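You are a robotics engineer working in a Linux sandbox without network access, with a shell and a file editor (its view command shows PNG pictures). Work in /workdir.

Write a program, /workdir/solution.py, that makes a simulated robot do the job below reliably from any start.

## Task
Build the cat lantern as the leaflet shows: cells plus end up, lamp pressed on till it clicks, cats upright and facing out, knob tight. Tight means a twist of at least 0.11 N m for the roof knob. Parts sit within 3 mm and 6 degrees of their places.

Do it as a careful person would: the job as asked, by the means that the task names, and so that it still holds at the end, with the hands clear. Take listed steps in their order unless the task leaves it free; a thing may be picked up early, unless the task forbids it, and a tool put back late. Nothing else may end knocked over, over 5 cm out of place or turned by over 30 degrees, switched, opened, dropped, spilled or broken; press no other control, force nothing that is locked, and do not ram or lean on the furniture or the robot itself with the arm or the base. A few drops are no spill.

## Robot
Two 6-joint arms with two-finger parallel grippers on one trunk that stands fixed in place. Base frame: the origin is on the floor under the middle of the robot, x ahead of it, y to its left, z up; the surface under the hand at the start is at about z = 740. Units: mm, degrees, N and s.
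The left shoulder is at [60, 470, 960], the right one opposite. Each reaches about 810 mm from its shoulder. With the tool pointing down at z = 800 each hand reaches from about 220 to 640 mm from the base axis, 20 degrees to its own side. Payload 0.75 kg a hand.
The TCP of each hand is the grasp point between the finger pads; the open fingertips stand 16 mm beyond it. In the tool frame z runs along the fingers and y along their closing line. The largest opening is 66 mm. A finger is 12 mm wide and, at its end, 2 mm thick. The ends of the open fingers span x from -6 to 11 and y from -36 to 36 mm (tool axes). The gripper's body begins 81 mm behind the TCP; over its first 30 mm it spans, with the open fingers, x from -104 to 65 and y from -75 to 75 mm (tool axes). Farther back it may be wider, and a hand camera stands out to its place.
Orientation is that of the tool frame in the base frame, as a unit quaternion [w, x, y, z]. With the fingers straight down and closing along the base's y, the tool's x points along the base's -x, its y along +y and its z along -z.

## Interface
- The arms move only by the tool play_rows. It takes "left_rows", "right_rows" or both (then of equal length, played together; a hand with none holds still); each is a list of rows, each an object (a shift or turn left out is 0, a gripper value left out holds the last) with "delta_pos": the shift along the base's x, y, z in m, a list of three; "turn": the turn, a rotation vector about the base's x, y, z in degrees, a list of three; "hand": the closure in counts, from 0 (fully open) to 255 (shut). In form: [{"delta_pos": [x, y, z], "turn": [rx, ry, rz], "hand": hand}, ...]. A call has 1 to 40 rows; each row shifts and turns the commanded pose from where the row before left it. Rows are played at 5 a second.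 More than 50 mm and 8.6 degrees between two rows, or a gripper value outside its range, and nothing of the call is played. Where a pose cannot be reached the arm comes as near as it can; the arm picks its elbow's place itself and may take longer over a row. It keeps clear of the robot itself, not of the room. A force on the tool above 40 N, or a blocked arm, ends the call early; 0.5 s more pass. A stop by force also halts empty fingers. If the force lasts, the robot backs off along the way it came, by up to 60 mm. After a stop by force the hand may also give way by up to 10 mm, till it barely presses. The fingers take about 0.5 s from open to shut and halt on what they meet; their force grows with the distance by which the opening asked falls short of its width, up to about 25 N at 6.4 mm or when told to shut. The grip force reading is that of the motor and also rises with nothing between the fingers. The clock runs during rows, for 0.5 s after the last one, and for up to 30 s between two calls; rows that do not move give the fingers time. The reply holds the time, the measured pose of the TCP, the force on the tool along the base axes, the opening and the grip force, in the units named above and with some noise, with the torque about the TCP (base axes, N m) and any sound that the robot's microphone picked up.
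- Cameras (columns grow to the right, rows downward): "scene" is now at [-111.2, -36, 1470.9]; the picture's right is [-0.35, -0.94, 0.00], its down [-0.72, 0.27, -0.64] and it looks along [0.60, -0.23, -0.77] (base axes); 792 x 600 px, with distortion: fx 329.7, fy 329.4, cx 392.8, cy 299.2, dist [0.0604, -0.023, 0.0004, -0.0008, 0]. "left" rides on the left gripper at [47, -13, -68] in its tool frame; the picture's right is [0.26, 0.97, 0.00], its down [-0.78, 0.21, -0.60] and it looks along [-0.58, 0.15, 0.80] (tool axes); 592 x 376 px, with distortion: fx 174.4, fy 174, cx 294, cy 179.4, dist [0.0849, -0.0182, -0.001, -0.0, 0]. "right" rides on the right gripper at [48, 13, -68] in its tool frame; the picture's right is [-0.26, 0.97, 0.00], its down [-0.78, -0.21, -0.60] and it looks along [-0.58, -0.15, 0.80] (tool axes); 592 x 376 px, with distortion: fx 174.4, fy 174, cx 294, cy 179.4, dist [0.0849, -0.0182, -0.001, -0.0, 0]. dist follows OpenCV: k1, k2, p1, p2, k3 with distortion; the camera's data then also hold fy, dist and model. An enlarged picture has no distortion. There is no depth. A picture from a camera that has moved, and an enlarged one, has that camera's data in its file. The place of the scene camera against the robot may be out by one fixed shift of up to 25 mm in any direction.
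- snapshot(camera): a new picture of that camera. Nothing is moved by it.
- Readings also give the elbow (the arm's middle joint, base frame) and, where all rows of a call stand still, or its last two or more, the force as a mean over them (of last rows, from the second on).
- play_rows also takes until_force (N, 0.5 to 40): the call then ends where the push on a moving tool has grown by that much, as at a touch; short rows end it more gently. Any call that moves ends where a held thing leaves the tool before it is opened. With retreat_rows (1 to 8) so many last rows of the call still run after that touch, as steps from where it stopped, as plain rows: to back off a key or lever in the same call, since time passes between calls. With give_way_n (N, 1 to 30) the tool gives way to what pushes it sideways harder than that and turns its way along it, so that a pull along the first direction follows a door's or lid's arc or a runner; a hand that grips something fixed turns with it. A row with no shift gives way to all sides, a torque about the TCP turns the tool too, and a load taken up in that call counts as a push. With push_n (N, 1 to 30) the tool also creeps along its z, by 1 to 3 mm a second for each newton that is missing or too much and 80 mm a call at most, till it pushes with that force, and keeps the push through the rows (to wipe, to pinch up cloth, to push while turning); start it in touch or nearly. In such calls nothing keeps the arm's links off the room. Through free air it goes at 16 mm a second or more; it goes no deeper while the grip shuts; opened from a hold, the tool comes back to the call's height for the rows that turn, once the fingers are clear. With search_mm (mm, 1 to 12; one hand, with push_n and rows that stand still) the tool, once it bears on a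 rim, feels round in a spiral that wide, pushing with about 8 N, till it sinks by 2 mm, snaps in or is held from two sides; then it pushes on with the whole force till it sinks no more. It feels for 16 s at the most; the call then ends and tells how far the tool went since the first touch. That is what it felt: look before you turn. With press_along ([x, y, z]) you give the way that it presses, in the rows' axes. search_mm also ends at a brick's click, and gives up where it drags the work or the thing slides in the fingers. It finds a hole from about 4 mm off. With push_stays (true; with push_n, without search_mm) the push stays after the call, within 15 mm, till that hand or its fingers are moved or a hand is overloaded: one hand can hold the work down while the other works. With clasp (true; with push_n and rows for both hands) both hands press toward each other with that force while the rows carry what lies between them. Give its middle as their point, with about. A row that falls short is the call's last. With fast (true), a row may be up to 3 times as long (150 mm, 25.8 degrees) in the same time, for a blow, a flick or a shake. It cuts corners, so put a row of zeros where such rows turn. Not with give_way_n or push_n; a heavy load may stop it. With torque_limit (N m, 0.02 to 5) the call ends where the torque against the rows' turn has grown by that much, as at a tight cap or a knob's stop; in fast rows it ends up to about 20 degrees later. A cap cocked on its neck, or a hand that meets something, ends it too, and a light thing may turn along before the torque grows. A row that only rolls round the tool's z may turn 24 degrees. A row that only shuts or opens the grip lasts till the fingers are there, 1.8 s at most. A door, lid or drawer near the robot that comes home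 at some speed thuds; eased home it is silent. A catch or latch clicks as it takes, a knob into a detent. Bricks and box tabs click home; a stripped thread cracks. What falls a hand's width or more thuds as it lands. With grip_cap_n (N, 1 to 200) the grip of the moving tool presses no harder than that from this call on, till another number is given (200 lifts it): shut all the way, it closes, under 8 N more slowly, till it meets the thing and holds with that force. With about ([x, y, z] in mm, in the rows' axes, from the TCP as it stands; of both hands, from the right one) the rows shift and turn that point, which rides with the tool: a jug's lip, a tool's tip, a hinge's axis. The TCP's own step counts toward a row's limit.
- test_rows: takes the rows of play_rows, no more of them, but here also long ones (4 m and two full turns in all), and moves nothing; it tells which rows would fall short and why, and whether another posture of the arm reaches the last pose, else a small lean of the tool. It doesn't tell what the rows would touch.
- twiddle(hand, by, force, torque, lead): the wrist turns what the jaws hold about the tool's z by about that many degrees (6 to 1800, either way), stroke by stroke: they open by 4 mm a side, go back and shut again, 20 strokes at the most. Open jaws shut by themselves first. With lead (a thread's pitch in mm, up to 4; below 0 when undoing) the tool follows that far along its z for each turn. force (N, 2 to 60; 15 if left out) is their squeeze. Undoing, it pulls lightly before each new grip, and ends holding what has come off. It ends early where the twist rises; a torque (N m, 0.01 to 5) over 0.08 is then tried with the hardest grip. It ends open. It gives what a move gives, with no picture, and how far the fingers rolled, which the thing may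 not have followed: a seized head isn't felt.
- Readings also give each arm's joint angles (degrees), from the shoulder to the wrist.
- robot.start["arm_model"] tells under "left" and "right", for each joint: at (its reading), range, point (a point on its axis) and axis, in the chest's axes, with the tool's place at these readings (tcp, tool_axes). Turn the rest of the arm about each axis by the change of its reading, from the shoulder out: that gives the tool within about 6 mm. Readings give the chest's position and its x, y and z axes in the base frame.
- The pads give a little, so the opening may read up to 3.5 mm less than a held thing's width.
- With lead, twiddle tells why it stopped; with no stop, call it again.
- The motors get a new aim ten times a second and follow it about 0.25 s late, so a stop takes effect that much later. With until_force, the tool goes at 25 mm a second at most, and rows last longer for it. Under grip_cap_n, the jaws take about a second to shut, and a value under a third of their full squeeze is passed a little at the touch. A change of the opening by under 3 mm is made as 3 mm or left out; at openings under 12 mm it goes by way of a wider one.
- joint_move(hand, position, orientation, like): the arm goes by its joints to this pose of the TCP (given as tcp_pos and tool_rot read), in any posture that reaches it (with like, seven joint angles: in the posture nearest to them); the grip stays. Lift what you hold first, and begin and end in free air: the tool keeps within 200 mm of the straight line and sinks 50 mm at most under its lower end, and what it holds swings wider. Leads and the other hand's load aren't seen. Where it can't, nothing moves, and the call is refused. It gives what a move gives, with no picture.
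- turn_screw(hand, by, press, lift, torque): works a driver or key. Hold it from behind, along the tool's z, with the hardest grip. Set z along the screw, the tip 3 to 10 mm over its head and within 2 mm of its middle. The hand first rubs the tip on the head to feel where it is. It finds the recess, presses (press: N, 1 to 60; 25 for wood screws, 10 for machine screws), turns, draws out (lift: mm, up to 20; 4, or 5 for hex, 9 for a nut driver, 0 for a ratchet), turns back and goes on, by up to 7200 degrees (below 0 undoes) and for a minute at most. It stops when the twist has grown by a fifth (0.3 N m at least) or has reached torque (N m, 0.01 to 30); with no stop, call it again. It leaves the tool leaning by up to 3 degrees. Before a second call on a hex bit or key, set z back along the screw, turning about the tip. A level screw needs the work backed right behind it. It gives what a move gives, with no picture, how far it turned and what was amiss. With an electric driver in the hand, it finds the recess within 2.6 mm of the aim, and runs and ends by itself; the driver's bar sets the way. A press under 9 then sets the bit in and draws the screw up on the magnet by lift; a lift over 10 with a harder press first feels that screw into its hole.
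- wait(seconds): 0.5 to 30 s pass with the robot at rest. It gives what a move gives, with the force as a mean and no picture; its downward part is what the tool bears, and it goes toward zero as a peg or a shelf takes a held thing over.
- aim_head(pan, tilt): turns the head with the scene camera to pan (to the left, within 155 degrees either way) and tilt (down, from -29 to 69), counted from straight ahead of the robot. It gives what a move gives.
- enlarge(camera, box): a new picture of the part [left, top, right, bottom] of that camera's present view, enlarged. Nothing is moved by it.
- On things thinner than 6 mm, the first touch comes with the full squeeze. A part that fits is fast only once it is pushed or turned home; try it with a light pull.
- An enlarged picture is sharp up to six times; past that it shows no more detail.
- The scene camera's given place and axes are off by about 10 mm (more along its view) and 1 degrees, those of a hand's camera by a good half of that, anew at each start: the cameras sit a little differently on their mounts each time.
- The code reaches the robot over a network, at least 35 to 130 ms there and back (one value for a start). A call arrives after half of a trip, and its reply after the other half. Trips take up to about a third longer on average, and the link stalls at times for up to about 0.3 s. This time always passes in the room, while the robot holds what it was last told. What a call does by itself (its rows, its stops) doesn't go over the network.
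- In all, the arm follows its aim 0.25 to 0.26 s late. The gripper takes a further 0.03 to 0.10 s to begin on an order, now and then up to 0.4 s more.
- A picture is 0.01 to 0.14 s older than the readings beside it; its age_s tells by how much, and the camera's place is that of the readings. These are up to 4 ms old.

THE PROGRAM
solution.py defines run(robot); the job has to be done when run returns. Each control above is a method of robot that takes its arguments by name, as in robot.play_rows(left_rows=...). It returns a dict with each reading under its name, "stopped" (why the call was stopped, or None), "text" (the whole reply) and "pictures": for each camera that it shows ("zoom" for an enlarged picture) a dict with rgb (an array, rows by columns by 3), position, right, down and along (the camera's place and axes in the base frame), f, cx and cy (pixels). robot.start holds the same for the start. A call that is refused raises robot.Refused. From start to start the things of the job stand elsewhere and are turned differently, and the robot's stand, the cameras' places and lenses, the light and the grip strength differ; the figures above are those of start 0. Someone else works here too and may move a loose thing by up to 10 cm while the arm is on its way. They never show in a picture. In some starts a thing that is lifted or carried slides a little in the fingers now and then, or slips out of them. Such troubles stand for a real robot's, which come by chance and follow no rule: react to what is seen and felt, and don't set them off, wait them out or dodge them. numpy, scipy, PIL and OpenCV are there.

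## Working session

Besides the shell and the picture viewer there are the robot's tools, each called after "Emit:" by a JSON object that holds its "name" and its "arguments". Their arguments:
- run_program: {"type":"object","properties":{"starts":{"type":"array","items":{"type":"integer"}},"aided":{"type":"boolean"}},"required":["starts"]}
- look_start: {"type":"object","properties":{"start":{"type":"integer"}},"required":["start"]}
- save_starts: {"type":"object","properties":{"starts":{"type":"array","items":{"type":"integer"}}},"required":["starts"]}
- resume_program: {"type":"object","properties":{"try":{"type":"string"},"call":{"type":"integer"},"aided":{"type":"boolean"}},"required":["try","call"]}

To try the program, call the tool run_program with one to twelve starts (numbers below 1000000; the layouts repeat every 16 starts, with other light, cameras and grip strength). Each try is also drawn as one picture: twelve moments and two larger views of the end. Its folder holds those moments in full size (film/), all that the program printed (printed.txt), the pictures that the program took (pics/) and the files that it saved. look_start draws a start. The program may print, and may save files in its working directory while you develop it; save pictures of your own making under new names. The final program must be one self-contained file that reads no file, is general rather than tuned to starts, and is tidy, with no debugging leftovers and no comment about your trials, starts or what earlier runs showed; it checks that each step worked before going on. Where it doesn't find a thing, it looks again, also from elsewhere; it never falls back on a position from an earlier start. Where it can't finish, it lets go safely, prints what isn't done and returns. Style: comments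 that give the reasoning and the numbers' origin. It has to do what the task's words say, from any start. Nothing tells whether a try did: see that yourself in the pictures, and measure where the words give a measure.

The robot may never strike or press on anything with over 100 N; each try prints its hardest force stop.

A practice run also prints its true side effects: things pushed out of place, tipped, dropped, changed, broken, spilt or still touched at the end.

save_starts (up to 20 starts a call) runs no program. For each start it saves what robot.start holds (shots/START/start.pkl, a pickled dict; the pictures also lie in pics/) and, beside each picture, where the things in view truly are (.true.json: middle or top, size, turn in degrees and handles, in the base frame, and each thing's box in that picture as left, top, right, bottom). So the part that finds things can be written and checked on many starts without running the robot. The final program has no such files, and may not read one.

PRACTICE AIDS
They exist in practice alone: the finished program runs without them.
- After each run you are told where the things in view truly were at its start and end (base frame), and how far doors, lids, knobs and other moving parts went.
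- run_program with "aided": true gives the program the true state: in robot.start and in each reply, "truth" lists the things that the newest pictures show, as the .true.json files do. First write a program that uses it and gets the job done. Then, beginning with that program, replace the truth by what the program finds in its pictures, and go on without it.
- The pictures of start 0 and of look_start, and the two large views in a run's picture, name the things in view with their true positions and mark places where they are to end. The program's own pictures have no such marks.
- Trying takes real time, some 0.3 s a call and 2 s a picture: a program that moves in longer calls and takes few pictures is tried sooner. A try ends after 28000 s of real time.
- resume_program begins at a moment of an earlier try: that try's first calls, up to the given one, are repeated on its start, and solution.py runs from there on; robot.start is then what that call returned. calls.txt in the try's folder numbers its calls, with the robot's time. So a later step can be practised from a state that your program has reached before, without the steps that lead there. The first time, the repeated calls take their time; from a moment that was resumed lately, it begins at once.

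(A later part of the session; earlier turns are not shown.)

```bash
cd /workdir && cat src/00* src/10_geometry.py src/20_shapes.py src/25_gripper.py
```

```text
import cv2
import numpy as np
from scipy.optimize import linear_sum_assignment
from scipy.spatial import cKDTree
from scipy.spatial.transform import Rotation

# ---------------------------------------------------------------- poses
# A pose is a 4x4 matrix in mm.  A small change of one is a 6-vector in its own
# axes: a shift in mm, then a turn in degrees.

X, Y, Z = np.eye(3)
RAD = np.pi / 180
norm = np.linalg.norm


def unit(v):
    return v / np.maximum(norm(v, axis=-1, keepdims=True), 1e-12)


def turn(vector):
    """The rotation matrix of a rotation vector in degrees."""
    return cv2.Rodrigues(np.asarray(vector, float) * RAD)[0]


def turn_of(R):
    return Rotation.from_matrix(R[:3, :3]).as_rotvec(degrees=True)


def pose(p=(0, 0, 0), R=np.eye(3)):
    """A pose from a place and axes, or a stack of poses from stacks of them."""
    T = np.zeros(np.broadcast_shapes(np.shape(p)[:-1], R.shape[:-2]) + (4, 4))
    T[..., :3, :3], T[..., :3, 3], T[..., 3, 3] = R, p, 1
    return T


def at(x=0, y=0, z=0, yaw=0):
    return pose((x, y, z), turn(Z * yaw))


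def inv(T):
    R = np.swapaxes(T[..., :3, :3], -1, -2)
    return pose(-(R @ T[..., :3, 3:])[..., 0], R)


def carry(T, points):
    return np.asarray(points, float) @ T[:3, :3].T + T[:3, 3]


def nudged(T, change):
    return T @ pose(change[:3], turn(change[3:]))


def change_of(A, B):
    """The change that nudges pose A into pose B."""
    D = inv(A) @ B
    return np.r_[D[:3, 3], turn_of(D)]


def shifted(T, shift):
    return pose(T[..., :3, 3] + shift, T[..., :3, :3])


def spread(shift, angle):
    """The covariance of a pose from its standard deviations in mm and degrees."""
    return np.diag(np.r_[np.ones(3) * shift, np.ones(3) * angle] ** 2)


def transfer(T):
    """The matrix that turns a change of a frame into that of a frame fixed to it at T."""
    A = np.zeros((6, 6))
    A[:3, :3] = A[3:, 3:] = T[:3, :3].T
    A[:3, 3:] = T[:3, :3].T @ np.cross(np.eye(3), T[:3, 3]).T * RAD
    return A


def heading(angle):
    return np.array([np.cos(angle * RAD), np.sin(angle * RAD), 0])


def bearing(v):
    return np.arctan2(v[1], v[0]) / RAD


def wrapped(angle, period=360):
    return (angle + period / 2) % period - period / 2


def angle_between(a, b):
    return np.arccos(np.clip((unit(a) * unit(b)).sum(-1), -1, 1)) / RAD


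# ---------------------------------------------------------------- shapes

class Shape:
    """A surface: triangles with their colours, and the edges that may show in a picture."""

    def __init__(self, triangles, colours, edges, normals, sharp):
        self.triangles, self.colours = triangles, colours
        self.edges, self.normals, self.sharp = edges, normals, sharp
        corners = triangles.reshape(-1, 3)
        self.low, self.high = corners.min(0), corners.max(0)
        self.middle = (self.low + self.high) / 2
        self.radius = norm(corners - self.middle, axis=1).max()

    def moved(self, T):
        return Shape(carry(T, self.triangles), self.colours, carry(T, self.edges),
                     self.normals @ T[:3, :3].T, self.sharp)

    def around(self, count, phase=0):
        return joined(*(self.moved(at(yaw=phase + k * 360 / count)) for k in range(count)))


def joined(*shapes):
    return Shape(*(np.concatenate([getattr(s, name) for s in shapes])
                   for name in ('triangles', 'colours', 'edges', 'normals', 'sharp')))


def loft(layers, colour):
    """The closed surface through outlines given as (corners, z).

    Corners run anticlockwise; layers go up the outside and down into any hollow.
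    colour is one RGB value, or one for each band from the bottom cap to the top cap.
    """
    rings = [np.c_[outline, np.full(len(outline), z)] for outline, z in layers]
    rings = np.array([rings[0] * 0 + rings[0].mean(0), *rings, rings[-1] * 0 + rings[-1].mean(0)])
    ahead = np.roll(rings, -1, axis=1)
    a, b, c, d = rings[:-1], ahead[:-1], ahead[1:], rings[1:]
    normal = unit(np.cross(c - a, d - b))
    paint = np.broadcast_to(np.reshape(colour, (-1, 1, 3)), a.shape).astype(float)
    triangles = np.concatenate([np.stack([a, b, c], 2)[1:], np.stack([a, c, d], 2)[:-1]])
    colours = np.concatenate([paint[1:], paint[:-1]])
    edges = np.concatenate([np.stack([a, b], 2)[1:], np.stack([a, d], 2)[1:-1]]).reshape(-1, 2, 3)
    normals = np.concatenate([np.stack([normal[:-1], normal[1:]], 2),
                              np.stack([np.roll(normal, 1, axis=1), normal], 2)[1:-1]]).reshape(-1, 2, 3)
    # Faces that meet at over 35 degrees, or differ in colour, show their edge from any side.
    sharp = (normals[:, 0] * normals[:, 1]).sum(1) < np.cos(35 * RAD)
    sharp[:paint[1:, :, 0].size] |= (paint[1:] != paint[:-1]).any(2).ravel()
    return Shape(triangles.reshape(-1, 3, 3), colours.reshape(-1, 3), edges, normals, sharp)


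def polygon(count, radius, phase=0):
    return radius * np.array([heading(phase + k * 360 / count)[:2] for k in range(count)])


def slab(x0, x1, y0, y1):
    return np.array([[x1, y1], [x0, y1], [x0, y0], [x1, y0]], float)


def rectangle(x, y):
    return slab(-x / 2, x / 2, -y / 2, y / 2)


def lathe(profile, colour, count=24, phase=0):
    return loft([(polygon(count, r, phase), z) for r, z in profile], colour)


def block(x, y, z0, z1, colour):
    return loft([(rectangle(x, y), z0), (rectangle(x, y), z1)], colour)
# ---------------------------------------------------------------- the kit
# Sizes are measured in enlarged pictures of the parts, to about 0.1 mm.  The board's frame has
# its origin on the board under the middle of the lantern's base, x away from the robot, z up.

BROWN, GREY, BLACK, WOOD = (165, 100, 58), (70, 65, 65), (42, 29, 18), (227, 200, 148)
CREAM, ORANGE, STEEL, WHITE = (188, 159, 120), (235, 180, 85), (195, 190, 185), (215, 210, 202)
BLUE, GOLD, AMBER, YELLOW = (56, 57, 78), (190, 135, 45), (225, 190, 140), (228, 220, 148)

BOARD_X, BOARD_Y, TABLE_Z = 135, 369, -14    # half sizes; the table lies one board's thickness lower
CORNER = 54.0                                # from the lantern's middle to a post
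SILL = 20.6                                  # height of the sockets and of the sills between them
CUP = 15.5                                   # from the middle to a cell's cup
POST_HOLDERS = [(-7.8 + 55 * i, 122 + 50 * j) for i in range(3) for j in range(2)]
PANEL_RACKS = [(-7.8 + 55 * i, 245 + 80 * j) for i in range(3) for j in range(2)]
CELL_RINGS = [(-88, 245 + 45 * i) for i in range(3)]
FRAME_REST = (66, -170, 9)


def triangle(flat, apex):
    """A triangle with cut corners, one of them toward -x, by its sides' distances from the middle."""
    y = (apex - flat / 2) / np.sin(60 * RAD)
    return np.array([turn(Z * 120 * k) @ [flat, side * y, 0] for k in range(3) for side in (-1, 1)])[:, :2]


def rib(bevel):
    """The outline of one of a post's three ribs, which lies toward -x between two grooves."""
    radius, groove = 8.5 - bevel, 1.85 + bevel
    lip = np.arcsin(groove / radius) / RAD
    outer = [radius * heading(a) for a in np.linspace(120 + lip, 240 - lip, 5)]
    return np.array(outer + [turn(Z * 240) @ [3.3, -groove, 0], turn(Z * 120) @ [3.3, groove, 0]])[:, :2]


BASE = joined(
    lathe([(69, 0), (69, 7.1), (68, 8)], BROWN, 6, 30),
    block(6, 42, 8, SILL - 0.1, BROWN).moved(at(CORNER * np.cos(30 * RAD))).around(6),
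    loft([(triangle(7.25, 9.25), 8), (triangle(7.25, 9.25), SILL), (triangle(4.95, 6.95), SILL),
          (triangle(4.05, 6.05), SILL - 1.2), (triangle(4.05, 6.05), 8.5)], BROWN).moved(at(CORNER)).around(6, 30),
    lathe([(9.47, 8), (9.47, 26.5), (8.4, 26.5), (7.45, 25.5), (7.45, 8.5)], BROWN).moved(at(CUP)).around(3),
    lathe([(4, 8), (4, 65.5), (3, 66.6)], STEEL, 16))
BOARD = joined(
    block(2 * BOARD_X, 2 * BOARD_Y, TABLE_Z, 0, WOOD),
    block(8.8, 27.6, 0, 7.6, GREY).moved(at(63.4)).around(3),
    *(lathe([(10.4, 0), (10.4, 12.6), (8.3, 12.6), (8.3, 0.5)], GREY, 16).moved(at(*p)) for p in CELL_RINGS),
    *(lathe([(9.9, 0), (9.9, 12.5), (7.5, 12.5), (7.5, 0.5)], GREY, 16).moved(at(*p)) for p in POST_HOLDERS),
    *(loft([(rectangle(10.6, 54.7), 0), (rectangle(10.6, 54.7), 12), (rectangle(4, 47.7), 12),
            (rectangle(4, 47.7), 0.5)], GREY).moved(at(*p)) for p in PANEL_RACKS))
POST = joined(
    loft([(triangle(3, 5), 0), (triangle(3.9, 5.9), 0.9), (triangle(3.9, 5.9), 11.2)], BLACK),
    loft([(rib(0), 11.2), (rib(0), 83), (rib(0.9), 84)], BLACK).around(3),
    lathe([(3.8, 11.2), (3.8, 84)], BLACK, 6, 30),
    lathe([(2.95, 84), (2.95, 89.3), (1.35, 90.9)], BLACK, 12))
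PANEL = block(3, 46.5, 0, 70.7, CREAM)
FRAME = joined(
    block(10, 38.5, 0.8, 7.7, ORANGE).moved(at(CORNER * np.cos(30 * RAD))).around(6),
    lathe([(3.4, 1.3), (4.7, 0), (9.05, 0), (9.05, 8), (4.7, 8), (3.4, 6.7), (3.4, 1.3)], ORANGE, 16)
    .moved(at(CORNER)).around(6, 30))
CELL = lathe([(6.3, 0), (7, 0.8), (7, 34.2), (7, 48.7), (6.2, 49.5), (2.7, 49.5), (2.7, 50.1)],
             [BLUE] * 3 + [WHITE] * 3 + [STEEL] * 2)
LAMP = lathe([(4.2, 8), (4.2, 1.1), (5.3, 0), (22.75, 0), (22.75, 8.9), (10, 8.9), (10, 18.4), (4.9, 18.6), (4.9, 20.2)],
             [WHITE] * 8 + [YELLOW] * 2, 32)
DIFFUSER = lathe([(10.5, 13.6), (10.5, 1), (11.5, 0), (13.5, 0), (13.5, 13.5), (12.35, 16.2), (3, 17.8)], AMBER, 32)
KNOB = lathe([(4.3, 9), (4.3, 0.8), (5.1, 0), (9.2, 0), (9.2, 9.6), (13.4, 12.4), (13.4, 22.6), (9.6, 25.9), (4, 26.8)], GOLD)
ROOF = joined(
    loft([(slab(38.2, 40.2, -15, 15), 0), (slab(38.2, 41.4, -15, 15), 2), (slab(38.2, 41.4, -15, 15), 6.8)], BROWN).around(6),
    lathe([(68, 6.8), (68, 9.3), (16, 33.9), (16, 47)], BROWN, 6, 30),
    lathe([(3.8, 47), (3.8, 56)], STEEL, 12))
# ---------------------------------------------------------------- the robot and the room
# The hand is measured in the scene camera's pictures and given in the tool's frame.

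def box(x0, x1, y0, y1, z0, z1):
    return loft([(slab(x0, x1, y0, y1), z0), (slab(x0, x1, y0, y1), z1)], GREY)


def finger(way):
    """A finger whose tip touches y = 0, from sections (z, x from, x to, y from, y to)."""
    sections = [(-78, -15, 21, 7, 32), (-56, -27, 25, 7.4, 33), (-42, -22.8, 20, 6, 27.7), (16, -1.6, 8.5, 0, 1.7)]
    return loft([(slab(x0, x1, *sorted((way * y0, way * y1))), z) for z, x0, x1, y0, y1 in sections], GREY)


FINGERS = [finger(1), finger(-1)]
# The rail, the wrist, the housing and its stalk on the back of the hand, and the hand's camera.
PALMS = {side: joined(box(-20, 22, -75, 75, -111, -75), box(-28, 28, -28, 28, -200, -111),
                      box(-106, -55, -23, 23, -142, -92), box(-55, -20, -18, 18, -135, -88),
                      box(34, 66, y - 15, y + 15, -92, -60)) for side, y in (('left', -13), ('right', 13))}
LOWER_ARM = box(-42, 42, -34, 34, -300, 22)
PINCH = np.array([3.4, 0, 11])                   # the middle of the pads, 5 mm behind the tips
DECK = box(-150, 180, -620, 620, 700, 835)       # the plate that the arms stand on, in the robot's frame
# The leaflet leans back by 30.5 degrees behind the board.  The wedge holds it wherever it may stand there.
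LEAFLET = loft([(slab(0.59 * z, 0.59 * z + 4, -211, 211), z) for z in np.linspace(0, 262, 19)], WHITE)
LEAFLET_REST = (180, 35, TABLE_Z + 1)
WEDGE = loft([(slab(z / 2 - 42, 200, -310, 310), z) for z in range(0, 300, 20)], WHITE)cat: 'src/00*': No such file or directory
```

```bash
cd /workdir && cat src/30_vision.py src/35_plan_view.py src/40_arm.py
```

```text
# ---------------------------------------------------------------- seeing
# Poses are measured by laying the edges of the shapes over those of a picture.

class Frame:
    """An uncertain pose in a parent frame (the board, if none), and the shape that stands there."""

    def __init__(self, T, cov=None, parent=None, shape=None):
        self.T, self.cov, self.parent, self.shape = T, cov, parent, shape

    def place(self):
        return self.T if self.parent is None else self.parent.place() @ self.T

    def rides_on(self, other):
        return self is other or self.parent is not None and self.parent.rides_on(other)

    def attach(self, parent):
        self.T = self.place() if parent is None else inv(parent.place()) @ self.place()
        self.parent = parent


class View:
    """An enlarged picture (these have no distortion) and the frame of its camera."""

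    def __init__(self, picture, camera):
        self.camera, self.covers, self.light = camera, [], np.zeros(3)
        self.f, self.centre = picture['f'], np.array([picture['cx'], picture['cy']])
        self.rgb = np.asarray(picture['rgb'], np.float32)
        self.size = np.array(self.rgb.shape[1::-1])
        self.smooth = cv2.GaussianBlur(self.rgb, (0, 0), 0.9)
        self.gx = cv2.Sobel(self.smooth, cv2.CV_32F, 1, 0, scale=1 / 8)
        self.gy = cv2.Sobel(self.smooth, cv2.CV_32F, 0, 1, scale=1 / 8)
        # Most pixels lie on no edge, so the median slope is the camera's grain.
        self.faint = max(2.0, 2.5 * np.median(np.hypot(self.gx[::3, ::3], self.gy[::3, ::3])))
        self.found = self.distances = None

    def freeze(self, covers):
        """Makes the view fit to keep: notes where its camera and the robot's own parts now are."""
        self.camera = Frame(self.camera.place()) if self.camera.parent else self.camera
        self.covers = [Frame(thing.place(), shape=thing.shape) for thing in covers]
        return self

    def pixels(self, points):
        """Where points given in the camera's axes show."""
        return points[..., :2] / np.maximum(points[..., 2:], 1e-6) * self.f + self.centre

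    def project(self, points):
        return self.pixels(carry(inv(self.camera.place()), points))

    def rays(self, pixels):
        flat = (np.asarray(pixels, float) - self.centre) / self.f
        return np.concatenate([flat, np.ones_like(flat[..., :1])], -1)

    def on_level(self, pixels, z):
        """The points at height z that these pixels show."""
        T = self.camera.place()
        way = self.rays(pixels) @ T[:3, :3].T
        return T[:3, 3] + way * ((z - T[2, 3]) / way[..., 2:])

    def inside(self, pixels, border=4):
        return ((pixels > border) & (pixels < self.size - 1 - border)).all(-1)

    def read(self, image, pixels):
        grid = np.asarray(pixels, np.float32).reshape(len(pixels), -1, 2)
        values = cv2.remap(image, grid, None, cv2.INTER_LINEAR, borderMode=cv2.BORDER_REPLICATE)
        return values.reshape(*np.shape(pixels)[:-1], -1)

    def edge_distances(self):
        """For each of 8 directions, every pixel's distance to the nearest edge that faces that way."""
        if self.distances is None:
            best = np.argmax(self.gx ** 2 + self.gy ** 2, 2)[..., None]
            gx, gy = (np.take_along_axis(g, best, 2)[..., 0] for g in (self.gx, self.gy))
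            self.found = cv2.Canny((gx * 16).astype(np.int16), (gy * 16).astype(np.int16),
                                   16 * self.faint, 16 * 1.8 * self.faint, L2gradient=True) > 0
            way = np.arctan2(gy, gx) * (8 / np.pi)
            self.distances = np.array([cv2.distanceTransform(
                (~self.found | (np.abs(wrapped(way - k, 8)) > 0.9)).astype(np.uint8), cv2.DIST_L2, 3)
                for k in range(8)])
        return self.distances

    def surfaces(self, things):
        """The triangles that face the camera within its view, in its axes, and whose they are."""
        back = inv(self.camera.place())
        low, high = self.rays([[0, 0], self.size])[:, :2]
        found, owners = [np.zeros((0, 3, 3))], [np.zeros((0, 2), int)]
        for k, thing in enumerate(things):
            t = carry(back @ thing.place(), thing.shape.triangles)
            out = (t[..., :2] < low * t[..., 2:]).all(1) | (t[..., :2] > high * t[..., 2:]).all(1)
            keep = np.flatnonzero(~out.any(1))
            keep = keep[(np.cross(t[keep, 0], t[keep, 1]) * t[keep, 2]).sum(1) < 0]
            found.append(t[keep])
            owners.append(np.c_[np.full(len(keep), k), keep])
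        return np.concatenate(found), np.concatenate(owners)

    def covered(self, things):
        """A picture that is 1 where these things show."""
        mask = np.zeros(self.size[::-1], np.uint8)
        for corners in self.surfaces(things)[0]:
            kept = []
            for a, b in zip(corners, np.roll(corners, -1, axis=0)):
                kept += [a] if a[2] > 5 else []
                kept += [a + (b - a) * (5 - a[2]) / (b[2] - a[2])] if (a[2] > 5) != (b[2] > 5) else []
            if kept:
                cv2.fillConvexPoly(mask, np.round(self.pixels(np.array(kept))).astype(np.int32), 1)
        return mask

    def cast(self, triangles, pixels):
        """The depth of the nearest of these triangles at each pixel, and its index (-1 for none)."""
        rays = self.rays(pixels).astype(np.float32)
        sides = np.cross(triangles, np.roll(triangles, -1, axis=1))
        volume = (sides[:, 0] * triangles[:, 2]).sum(1)
        walls = unit(sides).astype(np.float32)
        depth, index = np.full(len(rays), np.inf), np.full(len(rays), -1)
        for start in range(0, len(rays), 1000):
            i, j = np.nonzero(np.logical_and.reduce([rays[start:start + 1000] @ walls[:, k].T <= 0
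                                                     for k in range(3)]))
            i += start
            far = volume[j] / np.minimum((rays[i] * sides[j].sum(1)).sum(1), -1e-9)
            order = np.argsort(-far)
            depth[i[order]], index[i[order]] = far[order], j[order]
        return depth, index


class Outline:
    """Points along those edges of some things that a view should show."""

    def __init__(self, view, things, others, most=700, whole=False):
        self.view, self.things = view, things
        back = inv(view.camera.place())
        ends, owner = [], []
        for k, thing in enumerate(things):
            T, shape = back @ thing.place(), thing.shape
            e = carry(T, shape.edges)
            facing = ((shape.normals @ T[:3, :3].T) * unit(e[:, :1])).sum(2) < 0
            shows = (facing[:, 0] != facing[:, 1]) | (shape.sharp & facing.any(1))
            ends.append(e[shows & (e[..., 2].max(1) > 20)])
            owner.append(np.full(len(ends[-1]), k))
        ends, owner = np.concatenate(ends), np.concatenate(owner)
        # Cut edges short 20 mm before the camera, then space points evenly in the picture.
        for a, b in ((0, 1), (1, 0)):
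            near = ends[:, a, 2] < 20
            part = (20 - ends[near, a, 2:]) / (ends[near, b, 2:] - ends[near, a, 2:])
            ends[near, a] += part * (ends[near, b] - ends[near, a])
        px = view.pixels(ends)
        length = norm(px[:, 1] - px[:, 0], axis=1)
        length[(px < 0).all(1).any(1) | (px > view.size).all(1).any(1)] = 0
        total = np.cumsum(length)
        along = np.arange(2, total[-1] if len(total) else 0, 4.0)
        edge = np.searchsorted(total, along)
        part = (1 - (total[edge] - along) / length[edge])[:, None]
        pixels = px[edge, 0] * (1 - part) + px[edge, 1] * part
        keep = np.flatnonzero(view.inside(pixels, 6))
        keep = keep[::1 + len(keep) // (2 * most)]
        edge, part, pixels = edge[keep], part[keep], pixels[keep]
        depth = 1 / ((1 - part[:, 0]) / ends[edge, 0, 2] + part[:, 0] / ends[edge, 1, 2])
        solid = things if whole else things + [t for t in others if t not in things] + view.covers
        front = view.cast(view.surfaces(solid)[0], pixels)[0]
        keep = np.flatnonzero(front > depth - 0.3)
        edge = edge[keep]
        self.pixels, self.owner = pixels[keep], owner[edge]
        self.points = view.rays(self.pixels) * depth[keep, None]
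        self.normal = unit(px[edge, 1] - px[edge, 0]) @ [[0, 1], [-1, 0]]
        # An edge is found to about 0.4 pixel, and the shapes are true to about 0.1 mm.
        self.noise = np.hypot(0.4, 0.1 * view.f / depth[keep])

    def motion(self, free):
        """How each point moves in the picture with a change of the free frames: points x 2 x 6n."""
        view, p = self.view, self.points
        lens = np.zeros((len(p), 2, 3))
        lens[:, 0, 0] = lens[:, 1, 1] = view.f / p[:, 2]
        lens[:, :, 2] = -view.f * p[:, :2] / p[:, 2:] ** 2
        columns = []
        for frame in free:
            T = inv(view.camera.place()) @ frame.place()
            sign = np.array([int(t.rides_on(frame)) for t in self.things]) - view.camera.rides_on(frame)
            swing = np.cross(T[:3, :3].T, (p - T[:3, 3])[:, None]).transpose(0, 2, 1) * RAD
            columns.append(np.concatenate([lens @ T[:3, :3], lens @ swing], 2) * sign[self.owner, None, None])
        return np.concatenate(columns, 2)

    def candidates(self, reach):
        """The three clearest edges across each point: their offsets in pixels and their weights."""
        view, steps = self.view, np.arange(-reach - 1, reach + 2)
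        spots = self.pixels[:, None] + steps[:, None] * self.normal[:, None]
        n, gx, gy = self.normal[:, None, None], view.read(view.gx, spots), view.read(view.gy, spots)
        across = norm(gx * n[..., 0] + gy * n[..., 1], axis=2) / 1.5
        aslant = norm(gx * n[..., 1] - gy * n[..., 0], axis=2) / 1.5
        a, b, c = across[:, :-2], across[:, 1:-1], across[:, 2:]
        peak = (b > a) & (b >= c) & (b > view.faint) & (aslant[:, 1:-1] < 0.6 * b)
        offset = steps[1:-1] + 0.5 * (a - c) / np.minimum(a - 2 * b + c, -1e-6) * peak
        weight = peak * b / (b + 3 * view.faint)
        best = np.argsort(-weight, 1)[:, :3]
        return np.take_along_axis(offset, best, 1), np.take_along_axis(weight, best, 1)

    def agreement(self):
        """Which points have an edge of the picture right under them."""
        if not len(self.pixels):
            return np.zeros(0, bool)
        offset, weight = self.candidates(4)
        return ((weight > 0) & (np.abs(offset) < 0.8 + 1.5 * self.noise[:, None])).any(1)


def block_diagonal(blocks):
    M = np.zeros((6 * len(blocks),) * 2)
    for k, b in enumerate(blocks):
        M[6 * k:6 * k + 6, 6 * k:6 * k + 6] = b
    return M


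def search(outlines, free, cov):
    """The change, within the reach of cov, that brings the outlines nearest to edges of the pictures.

    Many guesses are scored, and the best ones bred, while the tolerated distance shrinks.
    """
    random = np.random.default_rng(0)
    root = np.linalg.cholesky(cov)
    picks = [slice(None, None, 1 + len(o.pixels) // 220) for o in outlines]
    moves = [o.motion(free)[pick] @ root for o, pick in zip(outlines, picks)]
    flat = np.concatenate(moves).reshape(-1, len(cov))
    power, axes = np.linalg.eigh(flat.T @ flat / len(flat))
    swing = np.sqrt(np.maximum(power, 1e-9))
    tolerance = 1.5
    while np.prod(np.maximum(1, 2.5 * swing / tolerance)) > 3000:
        tolerance *= 1.15
    guesses = random.standard_normal((4000, len(cov))) * 1.25 * (swing > 0.3 * tolerance)
    guesses[0] = 0
    while True:
        score = -0.004 * (guesses ** 2).sum(1)
        for o, pick, move in zip(outlines, picks, moves):
            distances = o.view.edge_distances()
            way = np.round(np.arctan2(o.normal[pick, 1], o.normal[pick, 0]) * 8 / np.pi).astype(int) % 8
            u, v = (np.clip(np.float32(guesses) @ np.float32(move[:, k] @ axes).T + o.pixels[pick, k] + 0.5,
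                            0, o.view.size[k] - 1).astype(np.int32) for k in (0, 1))
            near = distances[way, v, u] / tolerance
            score += (1 / (1 + near * near)).sum(1) / (len(flat) / 2)
        best = guesses[np.argsort(-score)[:50]]
        if tolerance <= 1.5:
            return root @ axes @ best[0]
        jitter = np.minimum(0.7 * tolerance / swing, 0.4)
        guesses = np.r_[best, np.repeat(best, 24, 0) + random.standard_normal((1200, len(cov))) * jitter]
        tolerance = max(1.5, 0.7 * tolerance)


def fit(views, things, free, others, wide=True):
    """Moves the free frames till the things lie on the pictures' edges, within their covariances.

    Returns the share of the outline that agrees, the number of its points and the new covariances.
    """
    first = [frame.T for frame in free]
    cov = block_diagonal([frame.cov for frame in free])
    prior = np.linalg.inv(cov)
    information = prior
    for reach in ((0,) if wide else ()) + (6, 3):
        outlines = [o for o in (Outline(view, things, others) for view in views) if len(o.pixels) > 5]
        if not outlines:
            return 0.0, 0, [frame.cov for frame in free]
        if reach == 0:
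            step = search(outlines, free, cov)
        else:
            J = np.concatenate([(o.motion(free) * o.normal[..., None]).sum(1) for o in outlines])
            offset, weight = (np.concatenate(c) for c in zip(*(o.candidates(reach) for o in outlines)))
            noise = np.concatenate([o.noise for o in outlines])[:, None]
            gone = np.concatenate([change_of(T, frame.T) for T, frame in zip(first, free)])
            step = np.zeros(len(cov))
            for slack in np.geomspace(reach / 2.5, reach / 8, 7):
                miss = offset - (J @ step)[:, None]
                like = weight * np.exp(-0.5 * miss ** 2 / (slack ** 2 + noise ** 2))
                # Neighbouring points err alike, so about eight of them count as one.
                share = like / (like.sum(1, keepdims=True) + 0.15) / noise ** 2 / 8
                information = prior + (J * share.sum(1)[:, None]).T @ J
                step = np.linalg.solve(information, J.T @ (share * offset).sum(1) - prior @ gone)
        for k, frame in enumerate(free):
            frame.T = nudged(frame.T, step[6 * k:6 * k + 6])
    agree = ((weight > 0) & (np.abs(offset - (J @ step)[:, None]) < 0.6 + 1.5 * noise)).any(1)
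    after = np.linalg.inv(information)
    return agree.mean(), len(agree), [after[k:k + 6, k:k + 6] for k in range(0, len(after), 6)]
# ---------------------------------------------------------------- finding the board from far off

def drawn_flat(eye, things, corner, size, step):
    """The things as seen from eye, thrown onto the board's plane: rows along y, step mm a pixel."""
    image = np.zeros((size[1], size[0], 3), np.float32)
    triangles = np.concatenate([carry(t.place(), t.shape.triangles) for t in things])
    colours = np.concatenate([t.shape.colours for t in things])
    rays = triangles - eye
    shown = np.flatnonzero(((np.cross(rays[:, 0], rays[:, 1]) * rays[:, 2]).sum(1) < 0)
                           & (rays[..., 2].max(1) < -20))
    spots = (eye - rays * eye[2] / np.minimum(rays[..., 2:], -20))[..., :2]
    spots = np.round((spots - corner) / step * 16).astype(np.int32)
    for k in shown[np.argsort(triangles[shown, :, 2].mean(1))]:
        cv2.fillConvexPoly(image, spots[k], colours[k].tolist(), cv2.LINE_8, 4)
    return image


def contrast(image, valid, blur):
    """How each pixel's colour stands out from its surroundings, whatever the light."""
    weight = valid[..., None].astype(np.float32)
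    level = np.log(image + 30) * weight
    around = cv2.GaussianBlur(level, (0, 0), blur) / (cv2.GaussianBlur(weight, (0, 0), blur)[..., None] + 1e-3)
    return np.tanh(2 * (level - around)) * weight


def board_offset(view, things, covers, reach, yaws):
    """The shift and turn in the board's plane that take a camera to its place, and the match (0 to 1).

    The picture is thrown onto that plane, and a drawing of the things is slid over it.
    """
    step, half = 3, np.array([BOARD_X, BOARD_Y])
    drawing = drawn_flat(view.camera.place()[:3, 3], things, -half, 2 * half // step, step)
    pattern = contrast(drawing, drawing.any(2), 10)
    size = 2 * (half + reach) // step
    grid = np.stack([*np.meshgrid(np.arange(size[0]), np.arange(size[1])), np.zeros(size[::-1])], -1)
    grid = grid * step - [*(half + reach), 0]
    covered = view.covered(covers)
    best = (-1, None)
    for yaw in yaws:
        pixels = view.project(carry(at(yaw=yaw), grid))
        valid = view.inside(pixels) & (view.read(covered, pixels)[..., 0] == 0)
        seen = contrast(view.read(view.smooth, pixels), valid, 10)
        power = cv2.matchTemplate(np.float32(valid), (pattern ** 2).sum(2), cv2.TM_CCORR)
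        clutter = cv2.matchTemplate((seen ** 2).sum(2), np.ones_like(pattern[..., 0]), cv2.TM_CCORR)
        score = cv2.matchTemplate(seen, pattern, cv2.TM_CCORR) / np.sqrt(
            np.maximum(power, 0.2 * (pattern ** 2).sum()) * np.maximum(clutter, 1))
        _, top, _, spot = cv2.minMaxLoc(score)
        if top > best[0]:
            best = (top, inv(at(yaw=yaw) @ at(*(np.array(spot) * step - reach))))
    return best[1], best[0]


def register(view, frame, things, others, reach):
    """Moves a frame that bears a camera, from up to reach mm off, till its picture fits the things."""
    offset, match = board_offset(view, things, others, reach, range(-9, 10, 3))
    frame.T = offset @ frame.T
    # What is left after that is mostly a swing of the camera about the board's middle.
    J = transfer(frame.T)
    frame.cov = J @ spread((3, 3, 8), 2) @ J.T
    for _ in range(2):
        agree, count, (cov,) = fit([view], things, [frame], others)
        frame.cov = 0.1 * frame.cov + cov
    frame.cov = cov
    return agree if match > 0.25 else 0
# ---------------------------------------------------------------- kinematics
# Lengths as in robot.start["arm_model"].  Joints: waist, shoulder, elbow, forearm roll, wrist
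# pitch, wrist roll.  The limits keep some degrees from the joints' ends, from a straight elbow
# (11 degrees) and from a straight wrist, where the robot's own solver might change posture.

UPPER_ARM, FOREARM, HAND = np.array([59.55, 0, 300]), 300, 199.744
LOWEST = np.array([-120, -60, 26, -160, 10, -168])
HIGHEST = np.array([120, 66, 160, 160, 120, 168])


def about(axis, angle):
    """Rotation matrices about the coordinate axis 0, 1 or 2, for any number of angles."""
    c, s = np.cos(np.asarray(angle) * RAD), np.sin(np.asarray(angle) * RAD)
    R = np.zeros(c.shape + (3, 3))
    i, j = (axis + 1) % 3, (axis + 2) % 3
    R[..., axis, axis], R[..., i, i], R[..., j, j], R[..., i, j], R[..., j, i] = 1, c, c, -s, s
    return R


def chain(q):
    """The tool's pose in the shoulder's frame, and a point and the axis of each joint."""
    R = [about(2, q[0])]
    for axis, angle in zip((1, 1, 2, 1, 2), q[1:]):
        R.append(R[-1] @ about(axis, angle))
    elbow = R[1] @ UPPER_ARM
    wrist = elbow + R[2][:, 2] * FOREARM
    points = np.array([0 * Z, 0 * Z, elbow, wrist, wrist, wrist])
    axes = np.array([r[:, k] for r, k in zip(R, (2, 1, 1, 2, 1, 2))])
    return pose(wrist + R[5][:, 2] * HAND, R[5]), points, axes


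def leverage(q, point):
    """How a point on the tool shifts (mm) and turns (degrees) with a degree of each joint: 6 x 6."""
    _, points, axes = chain(q)
    return np.c_[np.cross(axes, point - points) * RAD, axes].T


def joints_for(T):
    """The joints, elbow up, that give these tool poses; a straight elbow where out of reach."""
    wrist = T[..., :3, 3] - T[..., :3, 2] * HAND
    upper, crank = norm(UPPER_ARM), np.arctan2(UPPER_ARM[0], UPPER_ARM[2])
    bend = np.arccos(np.clip(((wrist ** 2).sum(-1) - upper ** 2 - FOREARM ** 2) / (2 * upper * FOREARM), -1, 1))
    lean = (np.arctan2(norm(wrist[..., :2], axis=-1), wrist[..., 2])
            - np.arctan2(FOREARM * np.sin(bend), upper + FOREARM * np.cos(bend)))
    waist = np.arctan2(wrist[..., 1], wrist[..., 0])
    M = np.swapaxes(about(2, waist / RAD) @ about(1, (lean + bend) / RAD), -1, -2) @ T[..., :3, :3]
    return np.stack([waist, lean - crank, bend + crank, np.arctan2(M[..., 1, 2], M[..., 0, 2]),
                     np.arccos(np.clip(M[..., 2, 2], -1, 1)), np.arctan2(M[..., 2, 1], -M[..., 2, 0])], -1) / RAD


def room_in_joints(q):
    return np.minimum(q - LOWEST, HIGHEST - q).min(-1)


def weight_on_joints(q):
    """The torques (N m) of the arm's own weight, from the masses of a ViperX 300's links."""
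    T, points, axes = chain(q)
    elbow, wrist = points[2:4]
    masses = ((1, 0.79, 0.68 * elbow), (2, 0.32, elbow + 0.35 * (wrist - elbow)),
              (3, 0.41, elbow + 0.84 * (wrist - elbow)), (4, 0.115, wrist + 45 * T[:3, 2]),
              (5, 0.6, wrist + 120 * T[:3, 2] - 12 * T[:3, 0]))
    return sum(kg * 0.00981 * (np.cross(Z, middle - points) * axes).sum(1) * (np.arange(6) <= link)
               for link, kg, middle in masses)
```

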